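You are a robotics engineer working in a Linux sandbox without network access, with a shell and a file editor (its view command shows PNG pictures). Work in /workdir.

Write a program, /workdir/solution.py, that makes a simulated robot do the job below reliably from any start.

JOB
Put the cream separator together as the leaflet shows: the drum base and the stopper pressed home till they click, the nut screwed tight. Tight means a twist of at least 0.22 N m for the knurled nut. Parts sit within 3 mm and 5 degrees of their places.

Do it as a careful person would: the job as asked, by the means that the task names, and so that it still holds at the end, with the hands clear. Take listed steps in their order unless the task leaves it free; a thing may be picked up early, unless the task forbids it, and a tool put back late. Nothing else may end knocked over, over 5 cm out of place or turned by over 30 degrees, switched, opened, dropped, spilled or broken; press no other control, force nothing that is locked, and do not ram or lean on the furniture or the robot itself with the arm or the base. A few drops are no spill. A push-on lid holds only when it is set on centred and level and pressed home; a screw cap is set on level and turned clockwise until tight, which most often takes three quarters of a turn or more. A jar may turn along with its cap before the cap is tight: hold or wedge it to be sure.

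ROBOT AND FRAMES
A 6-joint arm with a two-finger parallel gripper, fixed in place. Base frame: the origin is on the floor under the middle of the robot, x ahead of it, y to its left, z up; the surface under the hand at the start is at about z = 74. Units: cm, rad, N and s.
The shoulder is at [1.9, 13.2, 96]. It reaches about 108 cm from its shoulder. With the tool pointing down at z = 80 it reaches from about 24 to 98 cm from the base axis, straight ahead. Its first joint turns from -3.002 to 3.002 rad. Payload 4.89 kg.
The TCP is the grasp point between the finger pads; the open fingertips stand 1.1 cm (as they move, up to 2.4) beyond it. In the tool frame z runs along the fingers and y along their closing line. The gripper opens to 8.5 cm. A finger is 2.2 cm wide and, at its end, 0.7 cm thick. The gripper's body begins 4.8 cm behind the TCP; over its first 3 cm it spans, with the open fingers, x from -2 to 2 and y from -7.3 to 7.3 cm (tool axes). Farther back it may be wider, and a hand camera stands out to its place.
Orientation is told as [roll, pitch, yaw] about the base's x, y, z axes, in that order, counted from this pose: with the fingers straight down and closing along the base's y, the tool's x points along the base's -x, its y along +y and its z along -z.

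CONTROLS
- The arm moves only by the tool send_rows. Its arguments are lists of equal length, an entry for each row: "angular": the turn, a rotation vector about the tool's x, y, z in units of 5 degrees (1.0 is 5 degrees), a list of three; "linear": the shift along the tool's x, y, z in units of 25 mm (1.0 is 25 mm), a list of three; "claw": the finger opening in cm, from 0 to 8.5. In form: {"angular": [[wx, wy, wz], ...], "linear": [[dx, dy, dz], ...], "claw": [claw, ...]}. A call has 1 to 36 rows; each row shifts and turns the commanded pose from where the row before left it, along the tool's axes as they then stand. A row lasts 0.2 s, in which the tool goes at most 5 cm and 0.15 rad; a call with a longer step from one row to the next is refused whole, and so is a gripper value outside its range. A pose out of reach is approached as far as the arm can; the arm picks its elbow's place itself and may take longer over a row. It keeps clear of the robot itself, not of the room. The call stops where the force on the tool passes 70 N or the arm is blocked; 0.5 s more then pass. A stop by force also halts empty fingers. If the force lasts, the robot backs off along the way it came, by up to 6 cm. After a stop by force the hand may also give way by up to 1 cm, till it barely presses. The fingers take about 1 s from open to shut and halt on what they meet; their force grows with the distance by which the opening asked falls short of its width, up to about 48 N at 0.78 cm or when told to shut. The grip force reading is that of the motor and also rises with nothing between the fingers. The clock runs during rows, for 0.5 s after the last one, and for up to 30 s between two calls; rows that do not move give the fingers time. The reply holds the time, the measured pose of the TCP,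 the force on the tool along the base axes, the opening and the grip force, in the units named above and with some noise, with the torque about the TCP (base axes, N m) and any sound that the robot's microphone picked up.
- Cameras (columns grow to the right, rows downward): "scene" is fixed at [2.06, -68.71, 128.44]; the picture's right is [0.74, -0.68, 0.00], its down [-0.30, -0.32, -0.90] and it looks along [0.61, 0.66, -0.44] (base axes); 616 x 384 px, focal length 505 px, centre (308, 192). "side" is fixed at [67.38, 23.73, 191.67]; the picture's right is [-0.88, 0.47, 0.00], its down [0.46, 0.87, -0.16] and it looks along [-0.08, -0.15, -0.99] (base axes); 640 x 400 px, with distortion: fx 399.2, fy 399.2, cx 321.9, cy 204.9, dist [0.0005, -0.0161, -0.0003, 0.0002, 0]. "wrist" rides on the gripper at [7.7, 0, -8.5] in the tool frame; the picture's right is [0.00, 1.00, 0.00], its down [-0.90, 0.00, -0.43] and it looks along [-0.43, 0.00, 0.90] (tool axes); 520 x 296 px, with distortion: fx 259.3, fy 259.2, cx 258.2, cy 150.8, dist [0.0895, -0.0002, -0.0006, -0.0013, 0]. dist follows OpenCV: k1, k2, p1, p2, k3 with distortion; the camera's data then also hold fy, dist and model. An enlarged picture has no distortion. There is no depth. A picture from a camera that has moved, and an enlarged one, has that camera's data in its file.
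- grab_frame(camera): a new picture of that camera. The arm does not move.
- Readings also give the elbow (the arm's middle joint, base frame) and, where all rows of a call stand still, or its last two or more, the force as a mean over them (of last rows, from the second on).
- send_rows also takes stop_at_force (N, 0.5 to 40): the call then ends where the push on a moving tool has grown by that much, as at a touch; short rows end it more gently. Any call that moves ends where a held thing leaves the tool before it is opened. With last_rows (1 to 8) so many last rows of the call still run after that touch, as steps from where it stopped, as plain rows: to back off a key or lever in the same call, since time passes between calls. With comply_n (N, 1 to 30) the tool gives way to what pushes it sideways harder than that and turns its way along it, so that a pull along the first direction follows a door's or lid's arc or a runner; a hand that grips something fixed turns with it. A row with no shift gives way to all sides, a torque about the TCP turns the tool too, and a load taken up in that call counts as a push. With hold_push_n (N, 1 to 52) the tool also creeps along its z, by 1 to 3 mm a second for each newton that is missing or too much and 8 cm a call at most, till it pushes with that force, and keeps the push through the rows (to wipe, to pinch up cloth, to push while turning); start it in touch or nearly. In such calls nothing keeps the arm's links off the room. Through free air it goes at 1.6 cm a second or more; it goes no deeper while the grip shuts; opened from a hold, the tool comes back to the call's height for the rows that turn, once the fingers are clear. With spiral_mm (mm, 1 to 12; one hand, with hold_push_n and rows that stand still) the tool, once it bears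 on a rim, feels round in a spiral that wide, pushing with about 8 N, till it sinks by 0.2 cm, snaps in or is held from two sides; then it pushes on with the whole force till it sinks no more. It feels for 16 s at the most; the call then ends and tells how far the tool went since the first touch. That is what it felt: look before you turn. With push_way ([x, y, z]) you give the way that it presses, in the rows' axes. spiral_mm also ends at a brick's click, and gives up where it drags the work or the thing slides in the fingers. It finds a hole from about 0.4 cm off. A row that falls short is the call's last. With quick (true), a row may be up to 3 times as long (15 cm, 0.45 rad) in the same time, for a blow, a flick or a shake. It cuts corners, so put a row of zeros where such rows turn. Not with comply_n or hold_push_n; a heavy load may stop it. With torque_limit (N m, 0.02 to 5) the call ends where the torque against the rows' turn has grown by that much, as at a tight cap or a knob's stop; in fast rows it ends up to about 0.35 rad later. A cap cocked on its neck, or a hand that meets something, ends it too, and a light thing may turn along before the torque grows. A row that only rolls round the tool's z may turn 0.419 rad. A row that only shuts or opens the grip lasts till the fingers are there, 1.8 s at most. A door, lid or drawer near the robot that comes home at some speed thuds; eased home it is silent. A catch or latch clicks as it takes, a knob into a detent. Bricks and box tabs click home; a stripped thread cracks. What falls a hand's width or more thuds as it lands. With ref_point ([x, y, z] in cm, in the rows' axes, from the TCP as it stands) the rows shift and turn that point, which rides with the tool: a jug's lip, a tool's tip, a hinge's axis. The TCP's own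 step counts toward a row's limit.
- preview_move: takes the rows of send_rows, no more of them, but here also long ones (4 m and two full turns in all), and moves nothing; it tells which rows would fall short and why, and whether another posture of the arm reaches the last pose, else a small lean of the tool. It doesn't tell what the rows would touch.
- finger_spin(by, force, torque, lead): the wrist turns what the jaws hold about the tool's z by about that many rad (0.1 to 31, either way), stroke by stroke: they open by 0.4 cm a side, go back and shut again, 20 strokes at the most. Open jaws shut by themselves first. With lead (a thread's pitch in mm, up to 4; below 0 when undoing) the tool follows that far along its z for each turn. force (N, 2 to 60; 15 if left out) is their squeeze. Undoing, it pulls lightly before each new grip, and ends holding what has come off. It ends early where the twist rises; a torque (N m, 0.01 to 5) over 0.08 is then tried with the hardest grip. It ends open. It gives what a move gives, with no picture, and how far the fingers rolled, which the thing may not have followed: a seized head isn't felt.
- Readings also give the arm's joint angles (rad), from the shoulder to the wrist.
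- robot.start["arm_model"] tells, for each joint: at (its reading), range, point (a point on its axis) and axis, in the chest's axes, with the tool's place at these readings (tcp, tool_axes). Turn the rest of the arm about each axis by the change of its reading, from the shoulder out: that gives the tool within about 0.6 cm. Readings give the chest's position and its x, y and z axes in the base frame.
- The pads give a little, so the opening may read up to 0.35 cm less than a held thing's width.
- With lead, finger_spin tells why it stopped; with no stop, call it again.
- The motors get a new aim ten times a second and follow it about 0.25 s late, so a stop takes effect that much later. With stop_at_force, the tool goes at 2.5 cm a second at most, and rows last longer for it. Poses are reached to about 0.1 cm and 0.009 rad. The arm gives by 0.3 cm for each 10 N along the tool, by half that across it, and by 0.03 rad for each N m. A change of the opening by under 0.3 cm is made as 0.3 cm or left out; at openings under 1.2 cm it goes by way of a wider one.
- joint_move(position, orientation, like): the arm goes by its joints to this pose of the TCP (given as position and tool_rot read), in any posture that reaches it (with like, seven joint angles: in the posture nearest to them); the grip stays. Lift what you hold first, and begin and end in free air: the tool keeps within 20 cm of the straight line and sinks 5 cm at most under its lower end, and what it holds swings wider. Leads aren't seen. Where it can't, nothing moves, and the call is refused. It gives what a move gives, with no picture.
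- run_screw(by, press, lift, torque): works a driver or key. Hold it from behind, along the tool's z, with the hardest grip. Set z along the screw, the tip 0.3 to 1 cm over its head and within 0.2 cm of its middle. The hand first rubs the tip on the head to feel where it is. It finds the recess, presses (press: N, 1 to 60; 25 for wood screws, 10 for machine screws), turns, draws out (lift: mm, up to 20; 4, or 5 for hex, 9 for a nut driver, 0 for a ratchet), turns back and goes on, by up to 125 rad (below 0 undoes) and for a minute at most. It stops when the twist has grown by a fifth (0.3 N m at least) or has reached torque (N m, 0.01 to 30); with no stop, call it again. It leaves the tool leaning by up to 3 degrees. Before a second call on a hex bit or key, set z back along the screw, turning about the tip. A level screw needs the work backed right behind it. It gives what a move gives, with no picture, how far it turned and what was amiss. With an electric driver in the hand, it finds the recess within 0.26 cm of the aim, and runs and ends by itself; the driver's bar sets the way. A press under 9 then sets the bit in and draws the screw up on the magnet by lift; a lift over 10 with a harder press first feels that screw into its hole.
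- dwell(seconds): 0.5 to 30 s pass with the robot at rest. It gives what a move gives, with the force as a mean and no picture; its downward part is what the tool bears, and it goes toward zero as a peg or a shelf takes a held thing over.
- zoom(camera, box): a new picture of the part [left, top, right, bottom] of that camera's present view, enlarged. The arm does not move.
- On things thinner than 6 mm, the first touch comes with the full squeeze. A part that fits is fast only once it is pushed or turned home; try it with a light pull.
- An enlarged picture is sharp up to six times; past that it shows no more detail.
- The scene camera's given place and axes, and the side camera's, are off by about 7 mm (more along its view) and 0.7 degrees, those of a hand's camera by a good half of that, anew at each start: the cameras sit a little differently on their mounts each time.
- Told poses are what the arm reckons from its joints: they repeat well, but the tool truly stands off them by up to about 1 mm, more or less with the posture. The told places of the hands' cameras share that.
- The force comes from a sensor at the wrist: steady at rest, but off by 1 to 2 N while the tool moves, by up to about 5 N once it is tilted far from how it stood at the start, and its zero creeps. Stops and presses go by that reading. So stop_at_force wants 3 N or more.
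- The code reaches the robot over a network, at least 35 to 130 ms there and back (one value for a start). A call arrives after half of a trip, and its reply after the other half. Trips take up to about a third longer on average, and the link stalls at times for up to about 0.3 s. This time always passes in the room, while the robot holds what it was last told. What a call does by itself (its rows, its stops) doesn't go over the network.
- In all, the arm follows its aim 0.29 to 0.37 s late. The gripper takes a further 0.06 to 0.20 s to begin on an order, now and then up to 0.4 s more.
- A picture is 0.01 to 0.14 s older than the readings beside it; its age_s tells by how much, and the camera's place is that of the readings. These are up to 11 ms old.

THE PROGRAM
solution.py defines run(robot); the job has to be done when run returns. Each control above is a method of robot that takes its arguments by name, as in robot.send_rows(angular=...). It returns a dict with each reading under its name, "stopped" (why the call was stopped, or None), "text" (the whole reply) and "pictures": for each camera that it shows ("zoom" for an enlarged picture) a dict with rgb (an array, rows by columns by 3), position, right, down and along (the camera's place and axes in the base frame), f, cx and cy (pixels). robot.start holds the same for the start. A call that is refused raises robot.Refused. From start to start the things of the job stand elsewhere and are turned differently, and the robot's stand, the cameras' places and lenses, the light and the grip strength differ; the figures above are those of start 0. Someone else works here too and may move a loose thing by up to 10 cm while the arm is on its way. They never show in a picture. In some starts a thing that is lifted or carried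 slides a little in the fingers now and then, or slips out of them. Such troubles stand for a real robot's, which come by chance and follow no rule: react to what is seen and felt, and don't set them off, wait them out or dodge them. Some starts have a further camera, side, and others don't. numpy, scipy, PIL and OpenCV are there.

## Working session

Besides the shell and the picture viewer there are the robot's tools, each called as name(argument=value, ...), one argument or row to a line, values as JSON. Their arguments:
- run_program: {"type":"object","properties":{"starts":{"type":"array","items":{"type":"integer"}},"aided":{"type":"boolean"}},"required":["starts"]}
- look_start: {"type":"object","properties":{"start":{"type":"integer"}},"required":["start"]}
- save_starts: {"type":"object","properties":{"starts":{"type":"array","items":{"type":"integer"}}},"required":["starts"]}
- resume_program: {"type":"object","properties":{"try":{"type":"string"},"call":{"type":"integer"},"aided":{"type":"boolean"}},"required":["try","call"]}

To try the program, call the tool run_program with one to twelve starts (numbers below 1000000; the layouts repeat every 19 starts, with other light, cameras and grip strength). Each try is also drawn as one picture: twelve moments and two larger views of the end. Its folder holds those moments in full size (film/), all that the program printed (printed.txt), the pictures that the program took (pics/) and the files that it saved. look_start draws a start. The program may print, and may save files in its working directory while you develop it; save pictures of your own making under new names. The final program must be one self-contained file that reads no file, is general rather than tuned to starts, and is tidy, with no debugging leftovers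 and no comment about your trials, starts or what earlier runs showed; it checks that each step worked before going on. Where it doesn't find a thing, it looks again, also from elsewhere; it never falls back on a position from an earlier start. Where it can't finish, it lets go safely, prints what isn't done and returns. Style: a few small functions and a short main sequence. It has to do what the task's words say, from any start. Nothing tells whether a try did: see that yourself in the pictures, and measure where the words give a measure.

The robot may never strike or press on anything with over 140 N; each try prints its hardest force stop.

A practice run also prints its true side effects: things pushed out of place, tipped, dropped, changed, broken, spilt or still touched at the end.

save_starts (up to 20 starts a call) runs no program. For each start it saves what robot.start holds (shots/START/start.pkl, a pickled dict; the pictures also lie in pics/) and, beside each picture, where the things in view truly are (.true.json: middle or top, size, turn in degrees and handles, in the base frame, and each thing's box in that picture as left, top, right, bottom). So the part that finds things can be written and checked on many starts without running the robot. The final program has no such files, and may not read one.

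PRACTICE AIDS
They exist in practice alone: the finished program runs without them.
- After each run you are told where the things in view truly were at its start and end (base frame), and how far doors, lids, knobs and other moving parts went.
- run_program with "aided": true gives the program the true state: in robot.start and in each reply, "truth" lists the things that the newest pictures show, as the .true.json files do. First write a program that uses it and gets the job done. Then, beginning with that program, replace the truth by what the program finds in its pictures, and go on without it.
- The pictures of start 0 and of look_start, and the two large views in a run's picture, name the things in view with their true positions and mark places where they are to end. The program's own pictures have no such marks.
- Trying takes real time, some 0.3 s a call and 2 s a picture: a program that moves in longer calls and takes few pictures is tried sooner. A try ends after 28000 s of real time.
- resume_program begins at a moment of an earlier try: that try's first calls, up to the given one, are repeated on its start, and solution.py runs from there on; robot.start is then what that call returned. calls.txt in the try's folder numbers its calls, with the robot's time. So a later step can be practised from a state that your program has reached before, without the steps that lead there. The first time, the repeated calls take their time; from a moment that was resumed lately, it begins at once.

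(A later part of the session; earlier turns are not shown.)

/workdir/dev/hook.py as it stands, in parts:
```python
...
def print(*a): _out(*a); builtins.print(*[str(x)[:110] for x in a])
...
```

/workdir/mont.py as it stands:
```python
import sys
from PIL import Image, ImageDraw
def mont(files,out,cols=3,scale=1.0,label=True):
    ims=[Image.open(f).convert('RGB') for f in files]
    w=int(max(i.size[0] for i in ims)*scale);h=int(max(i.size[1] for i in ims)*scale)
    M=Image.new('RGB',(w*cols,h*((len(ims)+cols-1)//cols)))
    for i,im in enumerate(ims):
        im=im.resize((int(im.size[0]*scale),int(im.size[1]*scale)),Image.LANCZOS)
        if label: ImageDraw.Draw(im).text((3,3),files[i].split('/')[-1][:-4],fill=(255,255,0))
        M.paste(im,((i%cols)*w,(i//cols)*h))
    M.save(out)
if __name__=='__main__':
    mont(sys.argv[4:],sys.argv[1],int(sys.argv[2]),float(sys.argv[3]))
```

View /workdir/runs/039_start104/film.png

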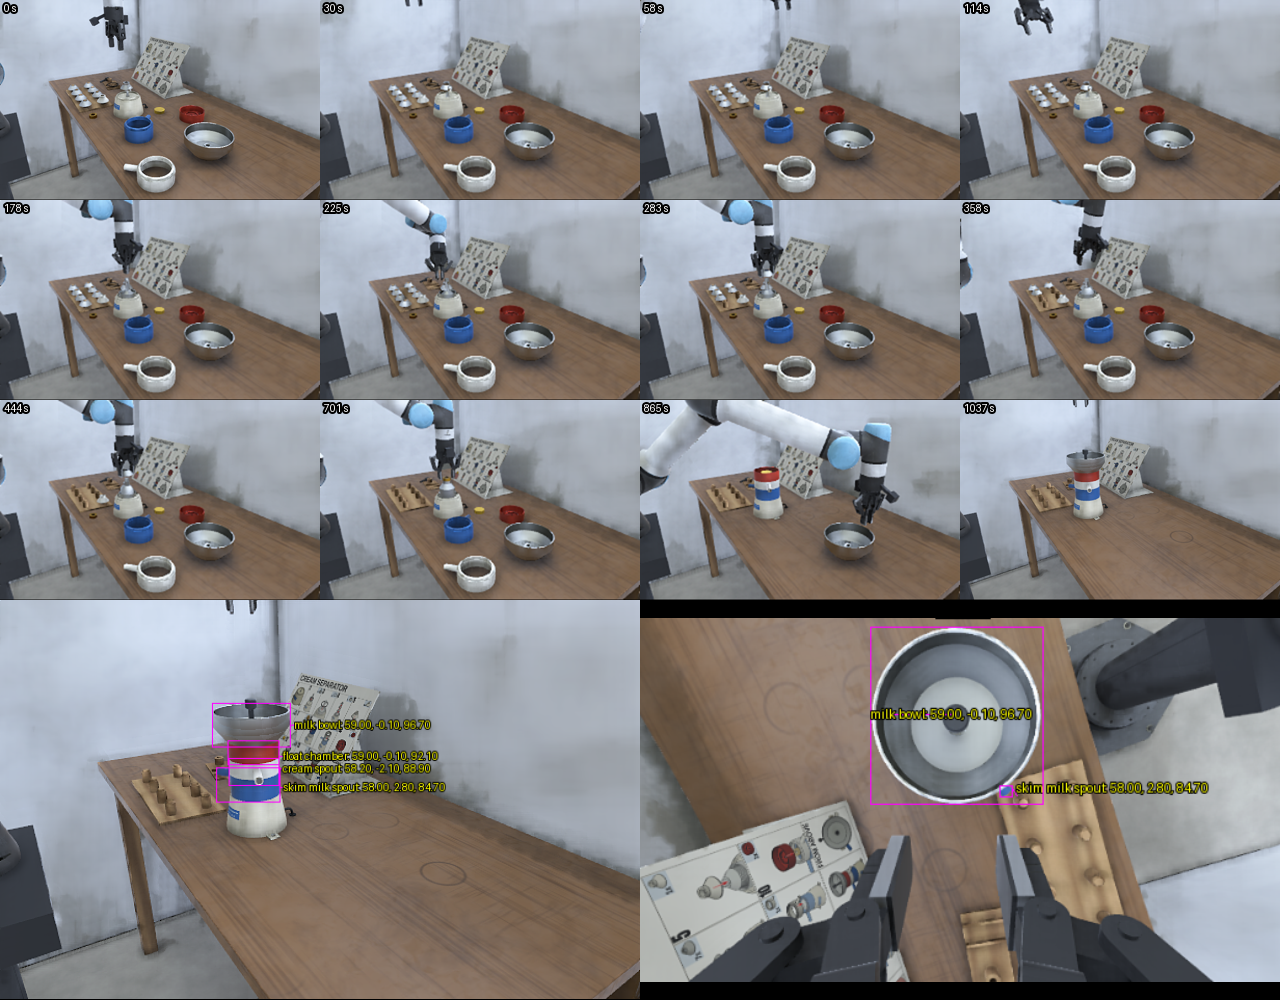

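```bash
cd /workdir; cat > dev/ends.py <<'EOF'
import sys
from PIL import Image, ImageDraw
ims=[]
for d in sys.argv[1:]:
    f=Image.open(d+'/film.png').convert('RGB'); im=Image.new('RGB',(420,262)); im.paste(f.crop((0,600,640,1000)).resize((420,262))); ImageDraw.Draw(im).text((4,4),d[-8:],fill=(255,0,0)); ims.append(im)
M=Image.new('RGB',(420*3,262*((len(ims)+2)//3)))
for k,im in enumerate(ims): M.paste(im,(k%3*420,k//3*262))
M.save('/workdir/pics/a.png')
EOF
python3 dev/ends.py runs/039_start10[01235]; grep -n zoom runs/039_start103/calls.txt | awk '$2>100 && $2<220' | tr '\n' ';'; ls runs/039_start103/pics | grep png | sed -n 20,36p | tr '\n' ' '; echo; ls runs/039_start104/pics | grep png | tail -24 | tr '\n' ' '
```

```text
49:49 101.0 s zoom;51:51 105.7 s zoom;53:53 109.1 s zoom;55:55 142.7 s zoom;62:62 156.3 s zoom;64:64 159.4 s zoom;66:66 168.8 s zoom;68:68 172.2 s zoom;70:70 177.7 s zoom;72:72 181.9 s zoom;77:77 189.6 s zoom;79:79 193.7 s zoom;93:93 219.2 s zoom;044_zoom.png 046_zoom.png 049_zoom.png 051_zoom.png 054_zoom.png 056_zoom.png 059_zoom.png 061_zoom.png 064_zoom.png 066_zoom.png 069_zoom.png 077_zoom.png 080_zoom.png 083_zoom.png 085_zoom.png 087_zoom.png 090_zoom.png 
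413_zoom.png 419_zoom.png 421_zoom.png 423_zoom.png 425_zoom.png 427_zoom.png 429_zoom.png 436_zoom.png 443_zoom.png 445_zoom.png 447_zoom.png 449_zoom.png 452_zoom.png 455_zoom.png 460_zoom.png 462_zoom.png 470_zoom.png 472_zoom.png 474_zoom.png 477_zoom.png 479_zoom.png 481_zoom.png 483_zoom.png 485_zoom.png 
```

View /workdir/pics/a.png

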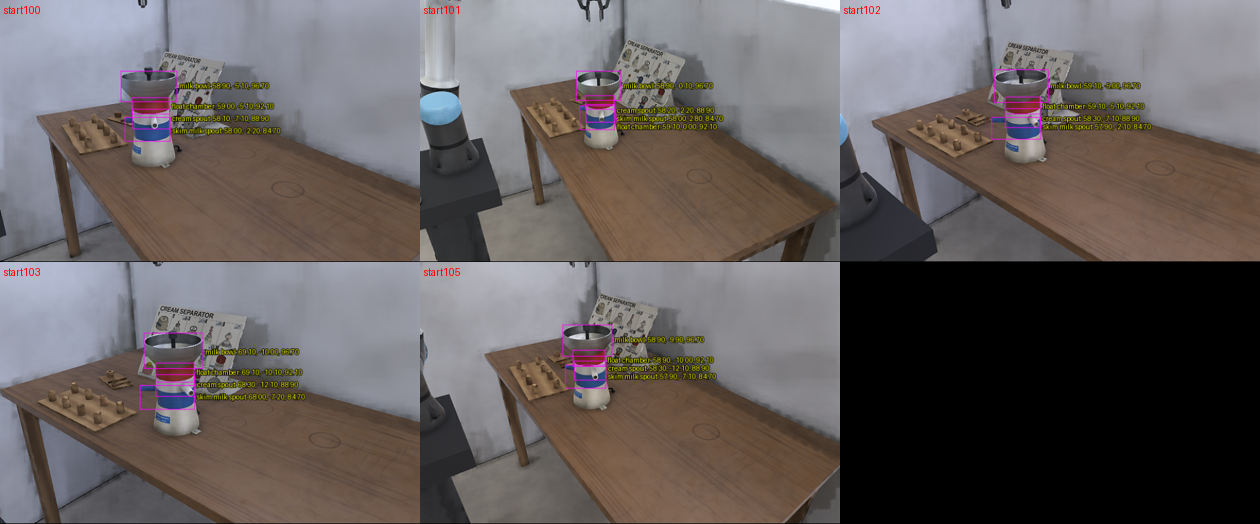

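```bash
cd /workdir; a=runs/039_start103/pics; b=runs/039_start104/pics; python3 mont.py pics/a.png 6 0.4 $a/{056,059,061,069,077,080}_zoom.png $b/{429,436,443,445,447,449,452,455,460,462,470,472}_zoom.png; python3 -c "
from PIL import Image; print(Image.open('/workdir/pics/a.png').size)"
```

```text
(1248, 354)
```

View /workdir/pics/a.png

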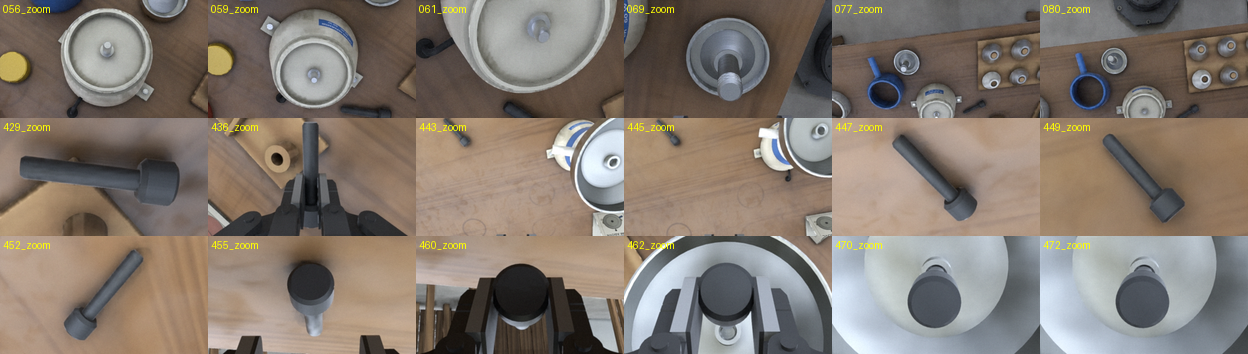

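run_program(
  starts=[106,107,108,109,110,111],
)

```text
start 106: the program ran to its end; ended at 1099 s after 448 calls; force stops 0; side effects: none; picture: runs/040_start106/film.png
truly, at the start (base frame, cm): sealing ring middle [69.4, 33.5, 75.9], turned -88.0 degrees; cone disc middle [48.6, 39.5, 77.1], turned -85.0 degrees; cone disc middle [49.3, 31.0, 77.1], turned -85.0 degrees; cone disc middle [49.9, 22.6, 77.1], turned -85.0 degrees; cone disc middle [50.6, 14.1, 77.1], turned -85.0 degrees; cone disc middle [57.0, 40.2, 77.1], turned -85.0 degrees; cone disc middle [57.7, 31.7, 77.1], turned -85.0 degrees; cone disc middle [58.4, 23.3, 77.1], turned -85.0 degrees; top disc middle [59.1, 14.8, 77.5], turned -85.0 degrees; drum hood middle [77.4, 20.4, 77.0], turned -90.0 degrees; skim milk spout middle [58.7, -19.6, 76.9], turned -59.0 degrees; cream spout middle [59.4, -46.0, 76.1], turned -93.0 degrees; float chamber middle [50.0, -0.4, 75.9], turned 22.0 degrees; yellow float middle [75.6, -22.8, 74.8], turned 42.0 degrees; milk bowl middle [81.3, -41.0, 77.5], turned -147.0 degrees; drum base middle [75.2, 9.2, 77.9], turned -109.0 degrees
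truly, at the end (base frame, cm): sealing ring middle [64.1, -0.1, 83.1], turned -178.0 degrees; cone disc middle [64.0, 0.0, 86.3], turned -86.0 degrees; cone disc middle [64.0, -0.1, 85.6], turned -87.0 degrees; cone disc middle [64.0, -0.1, 84.9], turned -89.0 degrees; cone disc middle [64.0, -0.1, 84.1], turned -89.0 degrees; cone disc middle [64.0, 0.0, 86.0], turned -87.0 degrees; cone disc middle [64.0, -0.1, 85.2], turned -87.0 degrees; cone disc middle [64.0, -0.1, 84.5], turned -89.0 degrees; top disc middle [64.0, 0.0, 87.1], turned -86.0 degrees; drum hood middle [64.1, -0.1, 86.3], turned -90.0 degrees; skim milk spout middle [63.0, 2.8, 84.7], turned 110.0 degrees; cream spout middle [63.3, -2.2, 88.9], turned -110.0 degrees; float chamber middle [64.0, 0.0, 92.1], turned 22.0 degrees; yellow float middle [64.0, -0.1, 92.3], turned 42.0 degrees; milk bowl middle [64.0, 0.0, 96.7], turned -149.0 degrees; drum base middle [64.0, 0.0, 86.3], turned -109.0 degrees
Going over it again, as the stopper can only be set on from a better place.
The separator is put together.

start 107: the program ran to its end; ended at 1011 s after 434 calls; force stops 0; side effects: none; picture: runs/040_start107/film.png
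truly, at the start (base frame, cm): sealing ring middle [76.2, 28.8, 75.9], turned -79.0 degrees; cone disc middle [52.8, 35.1, 77.1], turned -89.0 degrees; cone disc middle [52.9, 26.6, 77.1], turned -89.0 degrees; cone disc middle [52.9, 18.1, 77.1], turned -89.0 degrees; cone disc middle [53.0, 9.6, 77.1], turned -89.0 degrees; cone disc middle [61.3, 35.1, 77.1], turned -89.0 degrees; cone disc middle [61.4, 26.6, 77.1], turned -89.0 degrees; cone disc middle [61.4, 18.1, 77.1], turned -89.0 degrees; top disc middle [61.5, 9.6, 77.5], turned -89.0 degrees; drum hood middle [98.2, -10.2, 77.0], turned -166.0 degrees; skim milk spout middle [57.2, -29.0, 76.9], turned -50.0 degrees; cream spout middle [57.9, -53.0, 76.1], turned 35.0 degrees; float chamber middle [76.4, -27.5, 75.9], turned -93.0 degrees; yellow float middle [77.1, 0.4, 74.8], turned -122.0 degrees; milk bowl middle [78.7, -43.1, 77.5], turned 0.0 degrees; drum base middle [55.1, -3.3, 77.9], turned -19.0 degrees
truly, at the end (base frame, cm): sealing ring middle [69.1, -10.0, 83.1], turned -86.0 degrees; cone disc middle [69.0, -10.0, 86.3], turned -86.0 degrees; cone disc middle [69.0, -10.0, 85.6], turned -86.0 degrees; cone disc middle [69.1, -10.0, 84.8], turned -87.0 degrees; cone disc middle [69.1, -10.0, 84.1], turned -88.0 degrees; cone disc middle [69.0, -10.0, 85.9], turned -86.0 degrees; cone disc middle [69.1, -10.0, 85.2], turned -86.0 degrees; cone disc middle [69.1, -10.0, 84.5], turned -87.0 degrees; top disc middle [69.0, -10.0, 87.1], turned -86.0 degrees; drum hood middle [69.0, -10.0, 86.3], turned 163.0 degrees; skim milk spout middle [68.0, -7.3, 84.7], turned 109.0 degrees; cream spout middle [68.2, -12.1, 88.9], turned -111.0 degrees; float chamber middle [69.1, -9.9, 92.1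], turned -93.0 degrees; yellow float middle [69.1, -10.0, 92.3], turned -122.0 degrees; milk bowl middle [69.2, -9.9, 96.7], turned 0.0 degrees; drum base middle [69.0, -10.0, 86.3], turned -20.0 degrees
Going over it again, as the fingers missed the nut.
The separator is put together.

start 108: the program ran to its end; ended at 964 s after 415 calls; force stops 0; side effects: none; picture: runs/040_start108/film.png
truly, at the start (base frame, cm): sealing ring middle [58.8, 41.4, 75.9], turned -96.0 degrees; cone disc middle [39.2, 50.1, 77.1], turned -87.0 degrees; cone disc middle [39.6, 41.6, 77.1], turned -87.0 degrees; cone disc middle [40.0, 33.1, 77.1], turned -87.0 degrees; cone disc middle [40.4, 24.6, 77.1], turned -87.0 degrees; cone disc middle [47.7, 50.5, 77.1], turned -87.0 degrees; cone disc middle [48.1, 42.0, 77.1], turned -87.0 degrees; cone disc middle [48.5, 33.5, 77.1], turned -87.0 degrees; top disc middle [48.9, 25.0, 77.5], turned -87.0 degrees; drum hood middle [66.0, 25.5, 77.0], turned -83.0 degrees; skim milk spout middle [40.4, -13.9, 76.9], turned 51.0 degrees; cream spout middle [42.6, -37.0, 76.1], turned -175.0 degrees; float chamber middle [81.3, 0.7, 75.9], turned -113.0 degrees; yellow float middle [67.3, -7.7, 74.8], turned -16.0 degrees; milk bowl middle [65.8, -31.1, 77.5], turned -93.0 degrees; drum base middle [40.5, 10.0, 77.9], turned -102.0 degrees
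truly, at the end (base frame, cm): sealing ring middle [54.1, 5.0, 83.1], turned -101.0 degrees; cone disc middle [54.0, 5.0, 86.3], turned -85.0 degrees; cone disc middle [54.0, 5.0, 85.6], turned -84.0 degrees; cone disc middle [54.0, 5.0, 84.8], turned -85.0 degrees; cone disc middle [54.0, 5.0, 84.1], turned -87.0 degrees; cone disc middle [54.0, 5.0, 85.9], turned -85.0 degrees; cone disc middle [54.0, 5.0, 85.2], turned -84.0 degrees; cone disc middle [54.0, 5.0, 84.5], turned -86.0 degrees; top disc middle [54.0, 5.0, 87.1], turned -87.0 degrees; drum hood middle [54.0, 5.0, 86.3], turned -83.0 degrees; skim milk spout middle [53.0, 7.8, 84.7], turned 110.0 degrees; cream spout middle [53.3, 2.9, 88.9], turned -109.0 degrees; float chamber middle [54.0, 5.0, 92.1], turned -113.0 degrees; yellow float middle [54.0, 5.0, 92.3], turned -16.0 degrees; milk bowl middle [53.9, 5.1, 96.7], turned -95.0 degrees; drum base middle [54.0, 5.0, 86.3], turned -101.0 degrees
The separator is put together.

start 109: the program ran to its end; ended at 1102 s after 467 calls; force stops 0; side effects: none; picture: runs/040_start109/film.png
truly, at the start (base frame, cm): sealing ring middle [66.7, 17.3, 75.9], turned -101.0 degrees; cone disc middle [44.5, 30.1, 77.1], turned -86.0 degrees; cone disc middle [45.1, 21.7, 77.1], turned -86.0 degrees; cone disc middle [45.6, 13.2, 77.1], turned -86.0 degrees; cone disc middle [46.2, 4.7, 77.1], turned -86.0 degrees; cone disc middle [53.0, 30.7, 77.1], turned -86.0 degrees; cone disc middle [53.5, 22.2, 77.1], turned -86.0 degrees; cone disc middle [54.1, 13.7, 77.1], turned -86.0 degrees; top disc middle [54.7, 5.3, 77.5], turned -86.0 degrees; drum hood middle [69.5, -5.0, 77.0], turned -167.0 degrees; skim milk spout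 middle [49.4, -30.5, 76.9], turned 73.0 degrees; cream spout middle [56.5, -58.0, 76.1], turned -135.0 degrees; float chamber middle [67.4, -35.0, 75.9], turned 61.0 degrees; yellow float middle [82.2, -18.9, 74.8], turned 7.0 degrees; milk bowl middle [78.0, -52.2, 77.5], turned -89.0 degrees; drum base middle [48.0, -9.5, 77.9], turned -142.0 degrees
truly, at the end (base frame, cm): sealing ring middle [59.0, -14.9, 83.1], turned -97.0 degrees; cone disc middle [59.0, -15.0, 86.3], turned -89.0 degrees; cone disc middle [59.0, -15.0, 85.6], turned -89.0 degrees; cone disc middle [59.0, -15.0, 84.8], turned -90.0 degrees; cone disc middle [59.0, -15.0, 84.1], turned -93.0 degrees; cone disc middle [59.0, -15.0, 85.2], turned -89.0 degrees; cone disc middle [59.0, -15.0, 84.5], turned -92.0 degrees; top disc middle [59.0, -15.0, 87.1], turned -89.0 degrees; drum hood middle [59.0, -15.0, 86.3], turned -167.0 degrees; skim milk spout middle [58.0, -12.2, 84.7], turned 111.0 degrees; cream spout middle [58.3, -17.1, 88.9], turned -112.0 degrees; float chamber middle [59.1, -15.0, 92.1], turned 67.0 degrees; yellow float middle [59.2, -15.1, 92.3], turned -18.0 degrees; milk bowl middle [59.1, -15.0, 96.7], turned -82.0 degrees; drum base middle [59.0, -15.0, 86.3], turned -141.0 degrees; knurled nut middle [59.0, -15.0, 89.9], turned 88.0 degrees
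Going over it again, as the stopper can only be set on from a better place.
The separator is put together.

start 110: the program ran to its end; ended at 1054 s after 432 calls; force stops 0; side effects: none; picture: runs/040_start110/film.png
truly, at the start (base frame, cm): sealing ring middle [73.0, 29.8, 75.9], turned -82.0 degrees; cone disc middle [52.4, 39.9, 77.1], turned -97.0 degrees; cone disc middle [51.3, 31.4, 77.1], turned -97.0 degrees; cone disc middle [50.2, 23.0, 77.1], turned -97.0 degrees; cone disc middle [49.2, 14.6, 77.1], turned -97.0 degrees; cone disc middle [60.8, 38.8, 77.1], turned -97.0 degrees; cone disc middle [59.7, 30.4, 77.1], turned -97.0 degrees; cone disc middle [58.7, 21.9, 77.1], turned -97.0 degrees; top disc middle [57.6, 13.5, 77.5], turned -97.0 degrees; drum hood middle [72.5, 17.8, 77.0], turned -97.0 degrees; skim milk spout middle [49.8, -23.1, 76.9], turned -12.0 degrees; cream spout middle [57.4, -43.6, 76.1], turned -35.0 degrees; float chamber middle [88.2, -22.7, 75.9], turned -13.0 degrees; yellow float middle [85.1, -1.0, 74.8], turned 138.0 degrees; milk bowl middle [83.3, -44.5, 77.5], turned 11.0 degrees; drum base middle [69.9, -22.3, 77.9], turned -135.0 degrees
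truly, at the end (base frame, cm): sealing ring middle [63.9, -5.0, 83.1], turned -79.0 degrees; cone disc middle [63.9, -5.0, 86.3], turned -93.0 degrees; cone disc middle [63.9, -5.0, 85.6], turned -93.0 degrees; cone disc middle [63.9, -5.0, 84.9], turned -93.0 degrees; cone disc middle [64.0, -5.0, 84.2], turned -94.0 degrees; cone disc middle [63.9, -5.0, 86.0], turned -93.0 degrees; cone disc middle [63.9, -5.0, 85.2], turned -92.0 degrees; cone disc middle [64.0, -5.0, 84.5], turned -93.0 degrees; top disc middle [63.9, -5.0, 87.1], turned -93.0 degrees; drum hood middle [64.0, -4.9, 86.3], turned -127.0 degrees; skim milk spout middle [63.0, -2.2, 84.7], turned 109.0 degrees; cream spout middle [63.2, -7.1, 88.9], turned -110.0 degrees; float chamber middle [64.0, -5.0, 92.1], turned -13.0 degrees; yellow float middle [64.1, -5.0, 92.3], turned 138.0 degrees; milk bowl middle [64.1, -4.9, 96.7], turned 12.0 degrees; drum base middle [64.0, -5.0, 86.3], turned -135.0 degrees
Going over it again, as the stopper can only be set on from a better place.
The separator is put together.

start 111: the program ran to its end; ended at 1040 s after 413 calls; force stops 0; side effects: none; picture: runs/040_start111/film.png
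truly, at the start (base frame, cm): sealing ring middle [75.1, 42.0, 75.9], turned -87.0 degrees; cone disc middle [44.1, 44.5, 77.1], turned -93.0 degrees; cone disc middle [43.7, 36.0, 77.1], turned -93.0 degrees; cone disc middle [43.3, 27.5, 77.1], turned -93.0 degrees; cone disc middle [42.9, 19.0, 77.1], turned -93.0 degrees; cone disc middle [52.6, 44.1, 77.1], turned -93.0 degrees; cone disc middle [52.2, 35.6, 77.1], turned -93.0 degrees; cone disc middle [51.8, 27.1, 77.1], turned -93.0 degrees; top disc middle [51.4, 18.6, 77.5], turned -93.0 degrees; drum hood middle [68.9, 26.3, 77.0], turned -13.0 degrees; skim milk spout middle [43.1, -18.3, 76.9], turned 105.0 degrees; cream spout middle [62.1, -14.5, 76.1], turned 178.0 degrees; float chamber middle [77.0, -1.0, 75.9], turned -175.0 degrees; yellow float middle [76.9, -14.0, 74.8], turned -22.0 degrees; milk bowl middle [70.8, -36.3, 77.5], turned 179.0 degrees; drum base middle [46.3, 6.1, 77.9], turned -39.0 degrees
truly, at the end (base frame, cm): sealing ring middle [59.1, 5.0, 83.1], turned -81.0 degrees; cone disc middle [59.1, 5.0, 86.3], turned -90.0 degrees; cone disc middle [59.1, 5.0, 85.6], turned -90.0 degrees; cone disc middle [59.0, 5.0, 84.9], turned -91.0 degrees; cone disc middle [59.0, 5.0, 84.1], turned -90.0 degrees; cone disc middle [59.1, 5.0, 86.0], turned -90.0 degrees; cone disc middle [59.0, 5.0, 85.2], turned -90.0 degrees; cone disc middle [59.0, 5.0, 84.5], turned -92.0 degrees; top disc middle [59.1, 5.0, 87.1], turned -90.0 degrees; drum hood middle [59.1, 4.9, 86.3], turned -14.0 degrees; skim milk spout middle [58.0, 7.7, 84.7], turned 110.0 degrees; cream spout middle [58.2, 2.8, 88.9], turned -109.0 degrees; float chamber middle [59.0, 4.8, 92.1], turned -176.0 degrees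; yellow float middle [59.0, 5.0, 92.3], turned -22.0 degrees; milk bowl middle [59.0, 4.9, 96.7], turned 179.0 degrees; drum base middle [59.0, 5.0, 86.3], turned -39.0 degrees
The separator is put together.
```

```bash
cd /workdir; md5sum solution.py /tmp/final_039.py runs/040_start109/solution.py; python3 dev/ends.py runs/040_start1*; for d in runs/040_*; do echo "$d: $(tr '\n' '|' < $d/printed.txt | cut -c1-200)"; done
```

```text
e9f5b1acac40f9e1d241e2d240f7f7d8  solution.py
e9f5b1acac40f9e1d241e2d240f7f7d8  /tmp/final_039.py
e9f5b1acac40f9e1d241e2d240f7f7d8  runs/040_start109/solution.py
runs/040_start106: Going over it again, as the stopper can only be set on from a better place.|The separator is put together.|
runs/040_start107: Going over it again, as the fingers missed the nut.|The separator is put together.|
runs/040_start108: The separator is put together.|
runs/040_start109: Going over it again, as the stopper can only be set on from a better place.|The separator is put together.|
runs/040_start110: Going over it again, as the stopper can only be set on from a better place.|The separator is put together.|
runs/040_start111: The separator is put together.|
```

View /workdir/pics/a.png

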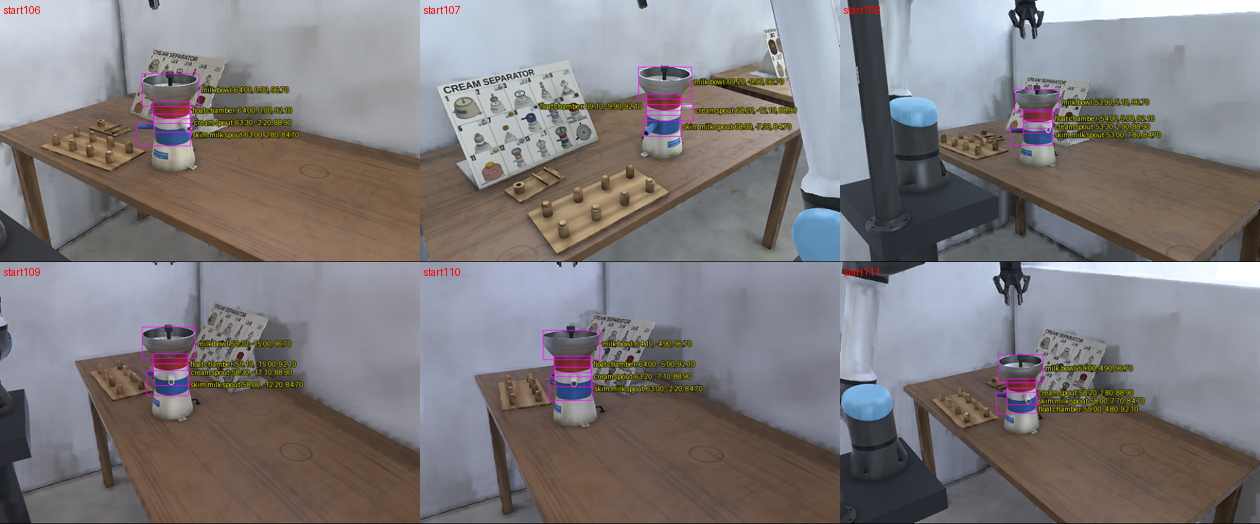

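View /workdir/runs/040_start109/film.png

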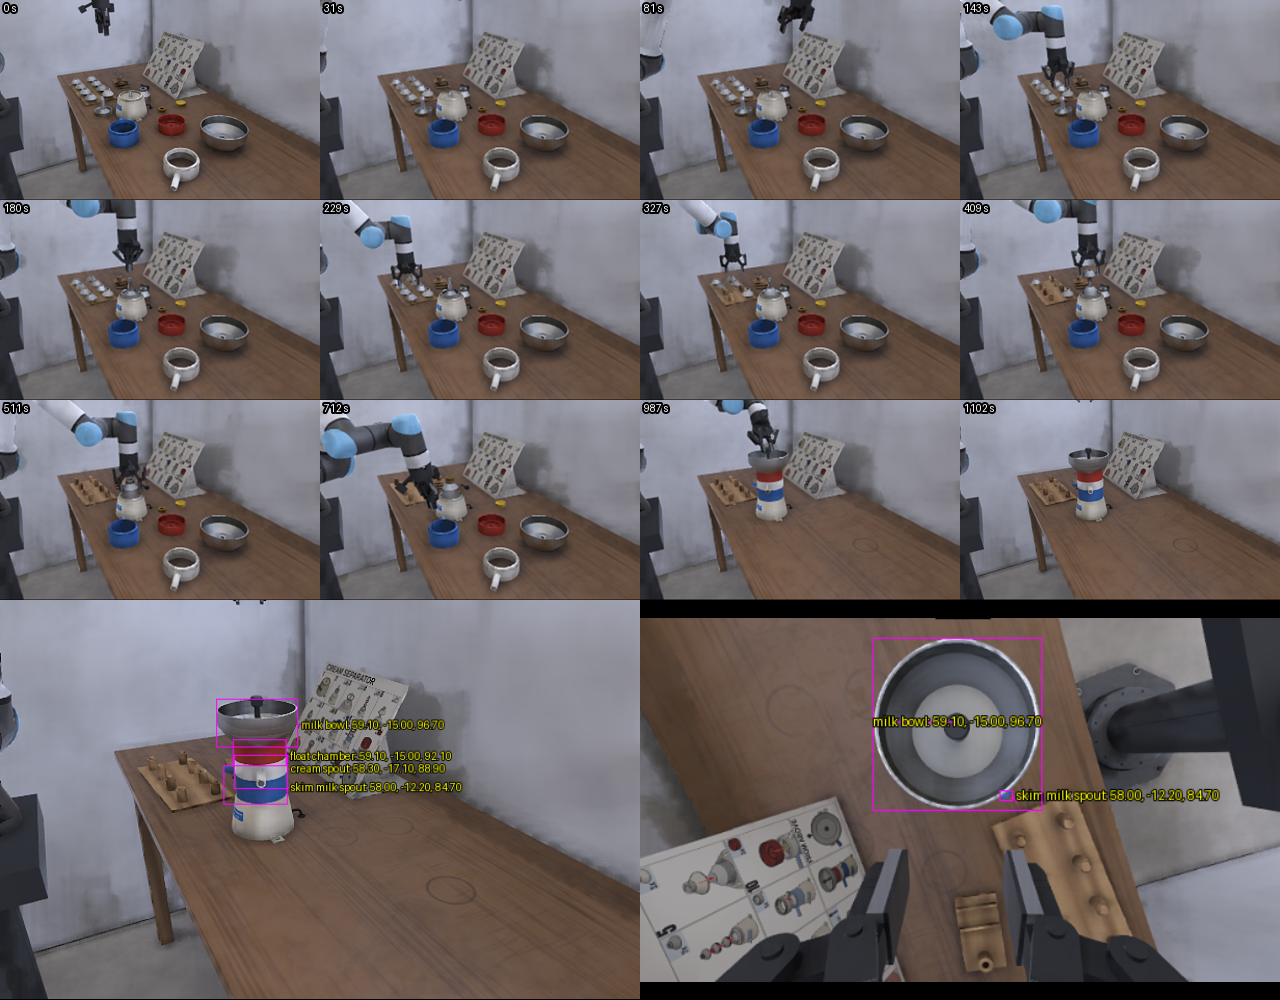

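run_program(
  starts=[112,113,114,115,116,117,118],
)

```text
start 112: the program ran to its end; ended at 1600 s after 701 calls; force stops 0; side effects: none; picture: runs/041_start112/film.png
truly, at the start (base frame, cm): sealing ring middle [82.0, 26.6, 75.9], turned -82.0 degrees; cone disc middle [58.7, 32.0, 77.1], turned -84.0 degrees; cone disc middle [59.6, 23.5, 77.1], turned -84.0 degrees; cone disc middle [60.5, 15.1, 77.1], turned -84.0 degrees; cone disc middle [61.5, 6.7, 77.1], turned -84.0 degrees; cone disc middle [67.1, 32.9, 77.1], turned -84.0 degrees; cone disc middle [68.0, 24.5, 77.1], turned -84.0 degrees; cone disc middle [69.0, 16.0, 77.1], turned -84.0 degrees; top disc middle [69.9, 7.6, 77.5], turned -84.0 degrees; drum hood middle [82.1, 14.1, 77.0], turned -67.0 degrees; skim milk spout middle [65.8, -29.5, 76.9], turned -42.0 degrees; cream spout middle [69.6, -49.7, 76.1], turned -54.0 degrees; float chamber middle [90.6, -23.9, 75.9], turned 15.0 degrees; yellow float middle [93.2, -7.3, 74.8], turned 154.0 degrees; milk bowl middle [97.8, -48.6, 77.5], turned -65.0 degrees; drum base middle [59.6, -12.8, 77.9], turned 45.0 degrees
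truly, at the end (base frame, cm): sealing ring middle [74.0, -10.0, 83.1], turned -86.0 degrees; cone disc middle [74.0, -10.0, 86.3], turned -84.0 degrees; cone disc middle [74.0, -10.0, 85.6], turned -84.0 degrees; cone disc middle [74.0, -10.0, 84.9], turned -77.0 degrees; cone disc middle [74.0, -10.0, 84.1], turned -89.0 degrees; cone disc middle [74.0, -10.0, 86.0], turned -84.0 degrees; cone disc middle [74.0, -10.0, 85.2], turned -84.0 degrees; cone disc middle [74.0, -10.0, 84.5], turned -89.0 degrees; top disc middle [74.0, -9.9, 87.1], turned -84.0 degrees; drum hood middle [74.0, -9.9, 86.3], turned -67.0 degrees; skim milk spout middle [73.9, -6.7, 84.9], turned 110.0 degrees; cream spout middle [69.6, -49.7, 76.1], turned -54.0 degrees; float chamber middle [90.6, -23.9, 75.9], turned 15.0 degrees; yellow float middle [93.2, -7.3, 74.8], turned 154.0 degrees; milk bowl middle [97.8, -48.6, 77.5], turned -65.0 degrees; drum base middle [74.0, -10.0, 86.3], turned 45.0 degrees
Going over it again, as the skim milk spout is not to be seen.
Going over it again, as the skim milk spout is not to be seen.
Going over it again, as the skim milk spout is not to be seen.
Stopped, as the skim milk spout is not to be seen. Not put on: skim milk spout, cream spout, float chamber, float, milk bowl, stopper.

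start 113: the program ran to its end; ended at 1987 s after 723 calls; force stops 0; side effects: none; picture: runs/041_start113/film.png
truly, at the start (base frame, cm): sealing ring middle [73.5, 34.4, 75.9], turned -103.0 degrees; cone disc middle [53.6, 43.5, 77.1], turned -92.0 degrees; cone disc middle [53.3, 35.0, 77.1], turned -92.0 degrees; cone disc middle [53.0, 26.5, 77.1], turned -92.0 degrees; cone disc middle [52.7, 18.0, 77.1], turned -92.0 degrees; cone disc middle [62.1, 43.2, 77.1], turned -92.0 degrees; cone disc middle [61.8, 34.7, 77.1], turned -92.0 degrees; cone disc middle [61.5, 26.2, 77.1], turned -92.0 degrees; top disc middle [61.2, 17.7, 77.5], turned -92.0 degrees; drum hood middle [57.8, 6.8, 77.0], turned -98.0 degrees; skim milk spout middle [59.8, -15.1, 76.9], turned -81.0 degrees; cream spout middle [56.7, -34.4, 76.1], turned 14.0 degrees; float chamber middle [74.4, -15.6, 75.9], turned -80.0 degrees; yellow float middle [91.8, -13.6, 74.8], turned -41.0 degrees; milk bowl middle [78.6, -36.5, 77.5], turned -115.0 degrees; drum base middle [81.2, 8.8, 77.9], turned -39.0 degrees
truly, at the end (base frame, cm): sealing ring middle [73.5, 34.4, 75.9], turned -103.0 degrees; cone disc middle [53.6, 43.5, 77.1], turned -92.0 degrees; cone disc middle [53.3, 35.0, 77.1], turned -92.0 degrees; cone disc middle [53.0, 26.5, 77.1], turned -92.0 degrees; cone disc middle [52.7, 18.0, 77.1], turned -92.0 degrees; cone disc middle [62.1, 43.2, 77.1], turned -92.0 degrees; cone disc middle [61.8, 34.7, 77.1], turned -92.0 degrees; cone disc middle [61.5, 26.2, 77.1], turned -92.0 degrees; top disc middle [61.2, 17.7, 77.5], turned -92.0 degrees; drum hood middle [57.8, 6.8, 77.0], turned -98.0 degrees; skim milk spout middle [59.8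, -15.1, 76.9], turned -81.0 degrees; cream spout middle [56.7, -34.4, 76.1], turned 14.0 degrees; float chamber middle [74.4, -15.6, 75.9], turned -80.0 degrees; yellow float middle [91.8, -13.6, 74.8], turned -41.0 degrees; milk bowl middle [78.6, -36.5, 77.5], turned -115.0 degrees; drum base middle [81.2, 8.8, 77.9], turned -39.0 degrees
Going over it again, as the drum base is not where it was.
Going over it again, as the drum base is not to be seen.
Going over it again, as the drum base is not to be seen.
Going over it again, as the drum base is not to be seen.
Stopped, as the drum base is not to be seen. Not put on: drum base, sealing ring, cone disc, cone disc, cone disc, cone disc, cone disc, cone disc, cone disc, top disc, hood, nut, skim milk spout, cream spout, float chamber, float, milk bowl, stopper.

start 114: the program ran to its end; ended at 1006 s after 426 calls; force stops 0; side effects: none; picture: runs/041_start114/film.png
truly, at the start (base frame, cm): sealing ring middle [59.6, 40.6, 75.9], turned -94.0 degrees; cone disc middle [40.4, 47.1, 77.1], turned -91.0 degrees; cone disc middle [40.2, 38.6, 77.1], turned -91.0 degrees; cone disc middle [40.0, 30.1, 77.1], turned -91.0 degrees; cone disc middle [39.9, 21.6, 77.1], turned -91.0 degrees; cone disc middle [48.9, 46.9, 77.1], turned -91.0 degrees; cone disc middle [48.7, 38.4, 77.1], turned -91.0 degrees; cone disc middle [48.5, 29.9, 77.1], turned -91.0 degrees; top disc middle [48.4, 21.4, 77.5], turned -91.0 degrees; drum hood middle [69.4, 23.5, 77.0], turned -169.0 degrees; skim milk spout middle [43.9, -10.1, 76.9], turned 91.0 degrees; cream spout middle [49.0, -28.0, 76.1], turned 180.0 degrees; float chamber middle [68.1, -1.3, 75.9], turned -83.0 degrees; yellow float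 middle [67.5, 15.0, 74.8], turned 91.0 degrees; milk bowl middle [76.3, -30.3, 77.5], turned -106.0 degrees; drum base middle [58.7, 15.6, 77.9], turned 100.0 degrees
truly, at the end (base frame, cm): sealing ring middle [53.9, 5.0, 83.1], turned -96.0 degrees; cone disc middle [54.0, 5.0, 86.3], turned -93.0 degrees; cone disc middle [53.9, 5.0, 85.6], turned -93.0 degrees; cone disc middle [53.9, 5.0, 84.9], turned -94.0 degrees; cone disc middle [54.0, 5.0, 84.1], turned -88.0 degrees; cone disc middle [54.0, 5.0, 86.0], turned -93.0 degrees; cone disc middle [53.9, 5.0, 85.2], turned -93.0 degrees; cone disc middle [54.0, 5.0, 84.5], turned -88.0 degrees; top disc middle [54.0, 5.0, 87.1], turned -94.0 degrees; drum hood middle [54.1, 5.0, 86.3], turned -172.0 degrees; skim milk spout middle [53.0, 7.9, 84.7], turned 110.0 degrees; cream spout middle [53.3, 2.9, 88.9], turned -110.0 degrees; float chamber middle [54.1, 5.0, 92.1], turned -83.0 degrees; yellow float middle [54.1, 5.0, 92.3], turned 91.0 degrees; milk bowl middle [54.0, 4.9, 96.7], turned -105.0 degrees; drum base middle [54.0, 5.0, 86.3], turned 99.0 degrees
The separator is put together.

start 115: the program ran to its end; ended at 1327 s after 535 calls; force stops 0; side effects: none; picture: runs/041_start115/film.png
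truly, at the start (base frame, cm): sealing ring middle [59.1, 39.1, 75.9], turned -85.0 degrees; cone disc middle [40.1, 48.4, 77.1], turned -91.0 degrees; cone disc middle [40.0, 39.9, 77.1], turned -91.0 degrees; cone disc middle [39.9, 31.4, 77.1], turned -91.0 degrees; cone disc middle [39.9, 22.9, 77.1], turned -91.0 degrees; cone disc middle [48.6, 48.3, 77.1], turned -91.0 degrees; cone disc middle [48.5, 39.8, 77.1], turned -91.0 degrees; cone disc middle [48.4, 31.3, 77.1], turned -91.0 degrees; top disc middle [48.4, 22.8, 77.5], turned -91.0 degrees; drum hood middle [61.0, 28.3, 77.0], turned -79.0 degrees; skim milk spout middle [47.4, -12.1, 76.9], turned -172.0 degrees; cream spout middle [48.5, -30.3, 76.1], turned -91.0 degrees; float chamber middle [64.8, -17.1, 75.9], turned 0.0 degrees; yellow float middle [38.3, 14.3, 74.8], turned 97.0 degrees; milk bowl middle [66.5, -37.4, 77.5], turned 74.0 degrees; drum base middle [63.5, 17.1, 77.9], turned -124.0 degrees
truly, at the end (base frame, cm): sealing ring middle [53.9, 5.0, 83.1], turned -110.0 degrees; cone disc middle [54.0, 5.0, 86.3], turned -84.0 degrees; cone disc middle [54.0, 5.0, 85.6], turned -84.0 degrees; cone disc middle [54.0, 5.0, 84.9], turned -85.0 degrees; cone disc middle [54.0, 5.0, 84.1], turned -90.0 degrees; cone disc middle [54.0, 5.0, 86.0], turned -84.0 degrees; cone disc middle [54.0, 5.0, 85.2], turned -84.0 degrees; cone disc middle [54.0, 5.0, 84.5], turned -86.0 degrees; top disc middle [53.9, 5.0, 87.1], turned 35.0 degrees; drum hood middle [54.0, 5.0, 86.3], turned -73.0 degrees; skim milk spout middle [53.0, 7.7, 84.7], turned 111.0 degrees; cream spout middle [53.4, 2.7, 88.9], turned -112.0 degrees; float chamber middle [54.2, 4.8, 92.1], turned 11.0 degrees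; yellow float middle [54.2, 5.0, 92.3], turned 110.0 degrees; milk bowl middle [54.2, 4.9, 96.7], turned 88.0 degrees; drum base middle [54.0, 5.0, 86.3], turned -124.0 degrees
Going over it again, as the top disc doesn't sit right in the fingers.
Going over it again, as the arm was stopped on its way: stopped in row 16: the held thing left the tool; the commanded pose is now the measured one.
Going over it again, as the cream spout can only be set on from a better place.
Going over it again, as the fingers missed the stopper.
The separator is put together.

start 116: the program ran to its end; ended at 1978 s after 793 calls; force stops 0; side effects: none; picture: runs/041_start116/film.png
truly, at the start (base frame, cm): sealing ring middle [60.7, 22.4, 75.9], turned -88.0 degrees; cone disc middle [41.5, 29.5, 77.1], turned -97.0 degrees; cone disc middle [40.5, 21.0, 77.1], turned -97.0 degrees; cone disc middle [39.5, 12.6, 77.1], turned -97.0 degrees; cone disc middle [38.5, 4.2, 77.1], turned -97.0 degrees; cone disc middle [49.9, 28.5, 77.1], turned -97.0 degrees; cone disc middle [48.9, 20.0, 77.1], turned -97.0 degrees; cone disc middle [47.9, 11.6, 77.1], turned -97.0 degrees; top disc middle [46.9, 3.1, 77.5], turned -97.0 degrees; drum hood middle [65.5, -17.0, 77.0], turned 125.0 degrees; skim milk spout middle [39.1, -14.1, 76.9], turned 131.0 degrees; cream spout middle [44.9, -39.1, 76.1], turned 4.0 degrees; float chamber middle [61.1, -30.1, 75.9], turned 10.0 degrees; yellow float middle [78.7, -23.0, 74.8], turned 49.0 degrees; milk bowl middle [67.4, -48.5, 77.5], turned -25.0 degrees; drum base middle [61.7, 7.3, 77.9], turned -85.0 degrees
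truly, at the end (base frame, cm): sealing ring middle [53.9, -10.0, 83.1], turned -82.0 degrees; cone disc middle [54.0, -9.9, 86.3], turned -95.0 degrees; cone disc middle [53.9, -9.9, 85.6], turned -94.0 degrees; cone disc middle [53.9, -10.0, 84.9], turned -95.0 degrees; cone disc middle [53.9, -10.0, 84.1], turned -98.0 degrees; cone disc middle [54.0, -9.9, 86.0], turned -95.0 degrees; cone disc middle [53.9, -10.0, 85.2], turned -94.0 degrees; cone disc middle [53.9, -10.0, 84.5], turned -96.0 degrees; top disc middle [54.0, -9.9, 87.1], turned -95.0 degrees; drum hood middle [54.0, -10.0, 86.3], turned 125.0 degrees; skim milk spout middle [53.0, -7.3, 84.7], turned 110.0 degrees; cream spout middle [56.8, -28.4, 79.3], turned -29.0 degrees; float chamber middle [61.3, -30.1, 75.9], turned 9.0 degrees; yellow float middle [78.7, -23.0, 74.8], turned 49.0 degrees; milk bowl middle [67.4, -48.5, 77.5], turned -25.0 degrees; drum base middle [54.0, -10.0, 86.3], turned -85.0 degrees
Going over it again, as the arm was stopped on its way: stopped in row 4: the held thing left the tool; the commanded pose is now the measured one.
Going over it again, as the arm was stopped on its way: stopped in row 12: the held thing left the tool; the commanded pose is now the measured one.
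Going over it again, as the cream spout is not to be seen.
Going over it again, as the cream spout is not to be seen.
Going over it again, as the cream spout is not to be seen.
Stopped, as the cream spout is not to be seen. Not put on: cream spout, float chamber, float, milk bowl, stopper.

start 117: the program ran to its end; ended at 1080 s after 464 calls; force stops 0; side effects: none; picture: runs/041_start117/film.png
truly, at the start (base frame, cm): sealing ring middle [65.4, 31.4, 75.9], turned -95.0 degrees; cone disc middle [44.5, 37.6, 77.1], turned -88.0 degrees; cone disc middle [44.8, 29.1, 77.1], turned -88.0 degrees; cone disc middle [45.1, 20.6, 77.1], turned -88.0 degrees; cone disc middle [45.3, 12.1, 77.1], turned -88.0 degrees; cone disc middle [53.0, 37.8, 77.1], turned -88.0 degrees; cone disc middle [53.3, 29.3, 77.1], turned -88.0 degrees; cone disc middle [53.6, 20.9, 77.1], turned -88.0 degrees; top disc middle [53.8, 12.4, 77.5], turned -88.0 degrees; drum hood middle [65.4, 18.8, 77.0], turned -72.0 degrees; skim milk spout middle [42.0, -11.6, 76.9], turned 103.0 degrees; cream spout middle [47.1, -35.3, 76.1], turned -29.0 degrees; float chamber middle [64.2, -22.9, 75.9], turned -82.0 degrees; yellow float middle [85.4, -7.8, 74.8], turned 165.0 degrees; milk bowl middle [69.9, -41.2, 77.5], turned 81.0 degrees; drum base middle [65.4, 7.2, 77.9], turned 69.0 degrees
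truly, at the end (base frame, cm): sealing ring middle [58.9, -5.1, 83.1], turned 167.0 degrees; cone disc middle [59.0, -5.1, 86.3], turned -86.0 degrees; cone disc middle [59.0, -5.1, 85.6], turned -86.0 degrees; cone disc middle [59.0, -5.1, 84.9], turned -87.0 degrees; cone disc middle [59.0, -5.0, 84.1], turned -88.0 degrees; cone disc middle [59.0, -5.1, 86.0], turned -86.0 degrees; cone disc middle [59.0, -5.1, 85.2], turned -86.0 degrees; cone disc middle [59.0, -5.0, 84.5], turned -88.0 degrees; top disc middle [59.0, -5.1, 87.1], turned -86.0 degrees; drum hood middle [59.0, -5.1, 86.3], turned -74.0 degrees; skim milk spout middle [58.0, -2.1, 84.7], turned 111.0 degrees; cream spout middle [58.3, -7.2, 88.9], turned -110.0 degrees; float chamber middle [59.0, -5.1, 92.1], turned -85.0 degrees; yellow float middle [59.0, -5.1, 92.3], turned 165.0 degrees; milk bowl middle [59.0, -5.2, 96.7], turned 81.0 degrees; drum base middle [59.0, -5.0, 86.3], turned 69.0 degrees
Going over it again, as the arm was stopped on its way: stopped in row 3: the held thing left the tool; the commanded pose is now the measured one.
Going over it again, as the arm was stopped on its way: stopped in row 5: the held thing left the tool; the commanded pose is now the measured one.
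The separator is put together.

start 118: the program ran to its end; ended at 953 s after 399 calls; force stops 0; side effects: none; picture: runs/041_start118/film.png
truly, at the start (base frame, cm): sealing ring middle [75.2, 29.2, 75.9], turned -108.0 degrees; cone disc middle [54.4, 33.2, 77.1], turned -88.0 degrees; cone disc middle [54.6, 24.7, 77.1], turned -88.0 degrees; cone disc middle [54.8, 16.2, 77.1], turned -88.0 degrees; cone disc middle [55.1, 7.7, 77.1], turned -88.0 degrees; cone disc middle [62.8, 33.4, 77.1], turned -88.0 degrees; cone disc middle [63.1, 24.9, 77.1], turned -88.0 degrees; cone disc middle [63.3, 16.4, 77.1], turned -88.0 degrees; top disc middle [63.6, 7.9, 77.5], turned -88.0 degrees; drum hood middle [85.4, 12.6, 77.0], turned -94.0 degrees; skim milk spout middle [58.7, -9.7, 76.9], turned 58.0 degrees; cream spout middle [56.3, -43.7, 76.1], turned -29.0 degrees; float chamber middle [79.5, -25.1, 75.9], turned -59.0 degrees; yellow float middle [82.9, -7.5, 74.8], turned -116.0 degrees; milk bowl middle [79.8, -49.9, 77.5], turned 121.0 degrees; drum base middle [80.2, 1.7, 77.9], turned -97.0 degrees
truly, at the end (base frame, cm): sealing ring middle [69.0, -10.1, 83.1], turned -112.0 degrees; cone disc middle [69.0, -10.0, 86.3], turned -83.0 degrees; cone disc middle [69.0, -10.0, 85.6], turned -83.0 degrees; cone disc middle [69.0, -10.0, 84.8], turned -84.0 degrees; cone disc middle [69.0, -10.0, 84.1], turned -85.0 degrees; cone disc middle [69.0, -10.0, 85.9], turned -83.0 degrees; cone disc middle [69.0, -10.0, 85.2], turned -83.0 degrees; cone disc middle [69.0, -10.0, 84.5], turned -84.0 degrees; top disc middle [69.0, -9.9, 87.1], turned -83.0 degrees; drum hood middle [69.0, -9.9, 86.3], turned -94.0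 degrees; skim milk spout middle [67.9, -7.3, 84.7], turned 110.0 degrees; cream spout middle [68.2, -12.2, 88.9], turned -110.0 degrees; float chamber middle [69.0, -10.1, 92.1], turned -59.0 degrees; yellow float middle [69.0, -10.1, 92.3], turned -116.0 degrees; milk bowl middle [69.0, -10.2, 96.7], turned 120.0 degrees; drum base middle [69.0, -10.0, 86.3], turned -96.0 degrees
The separator is put together.
```

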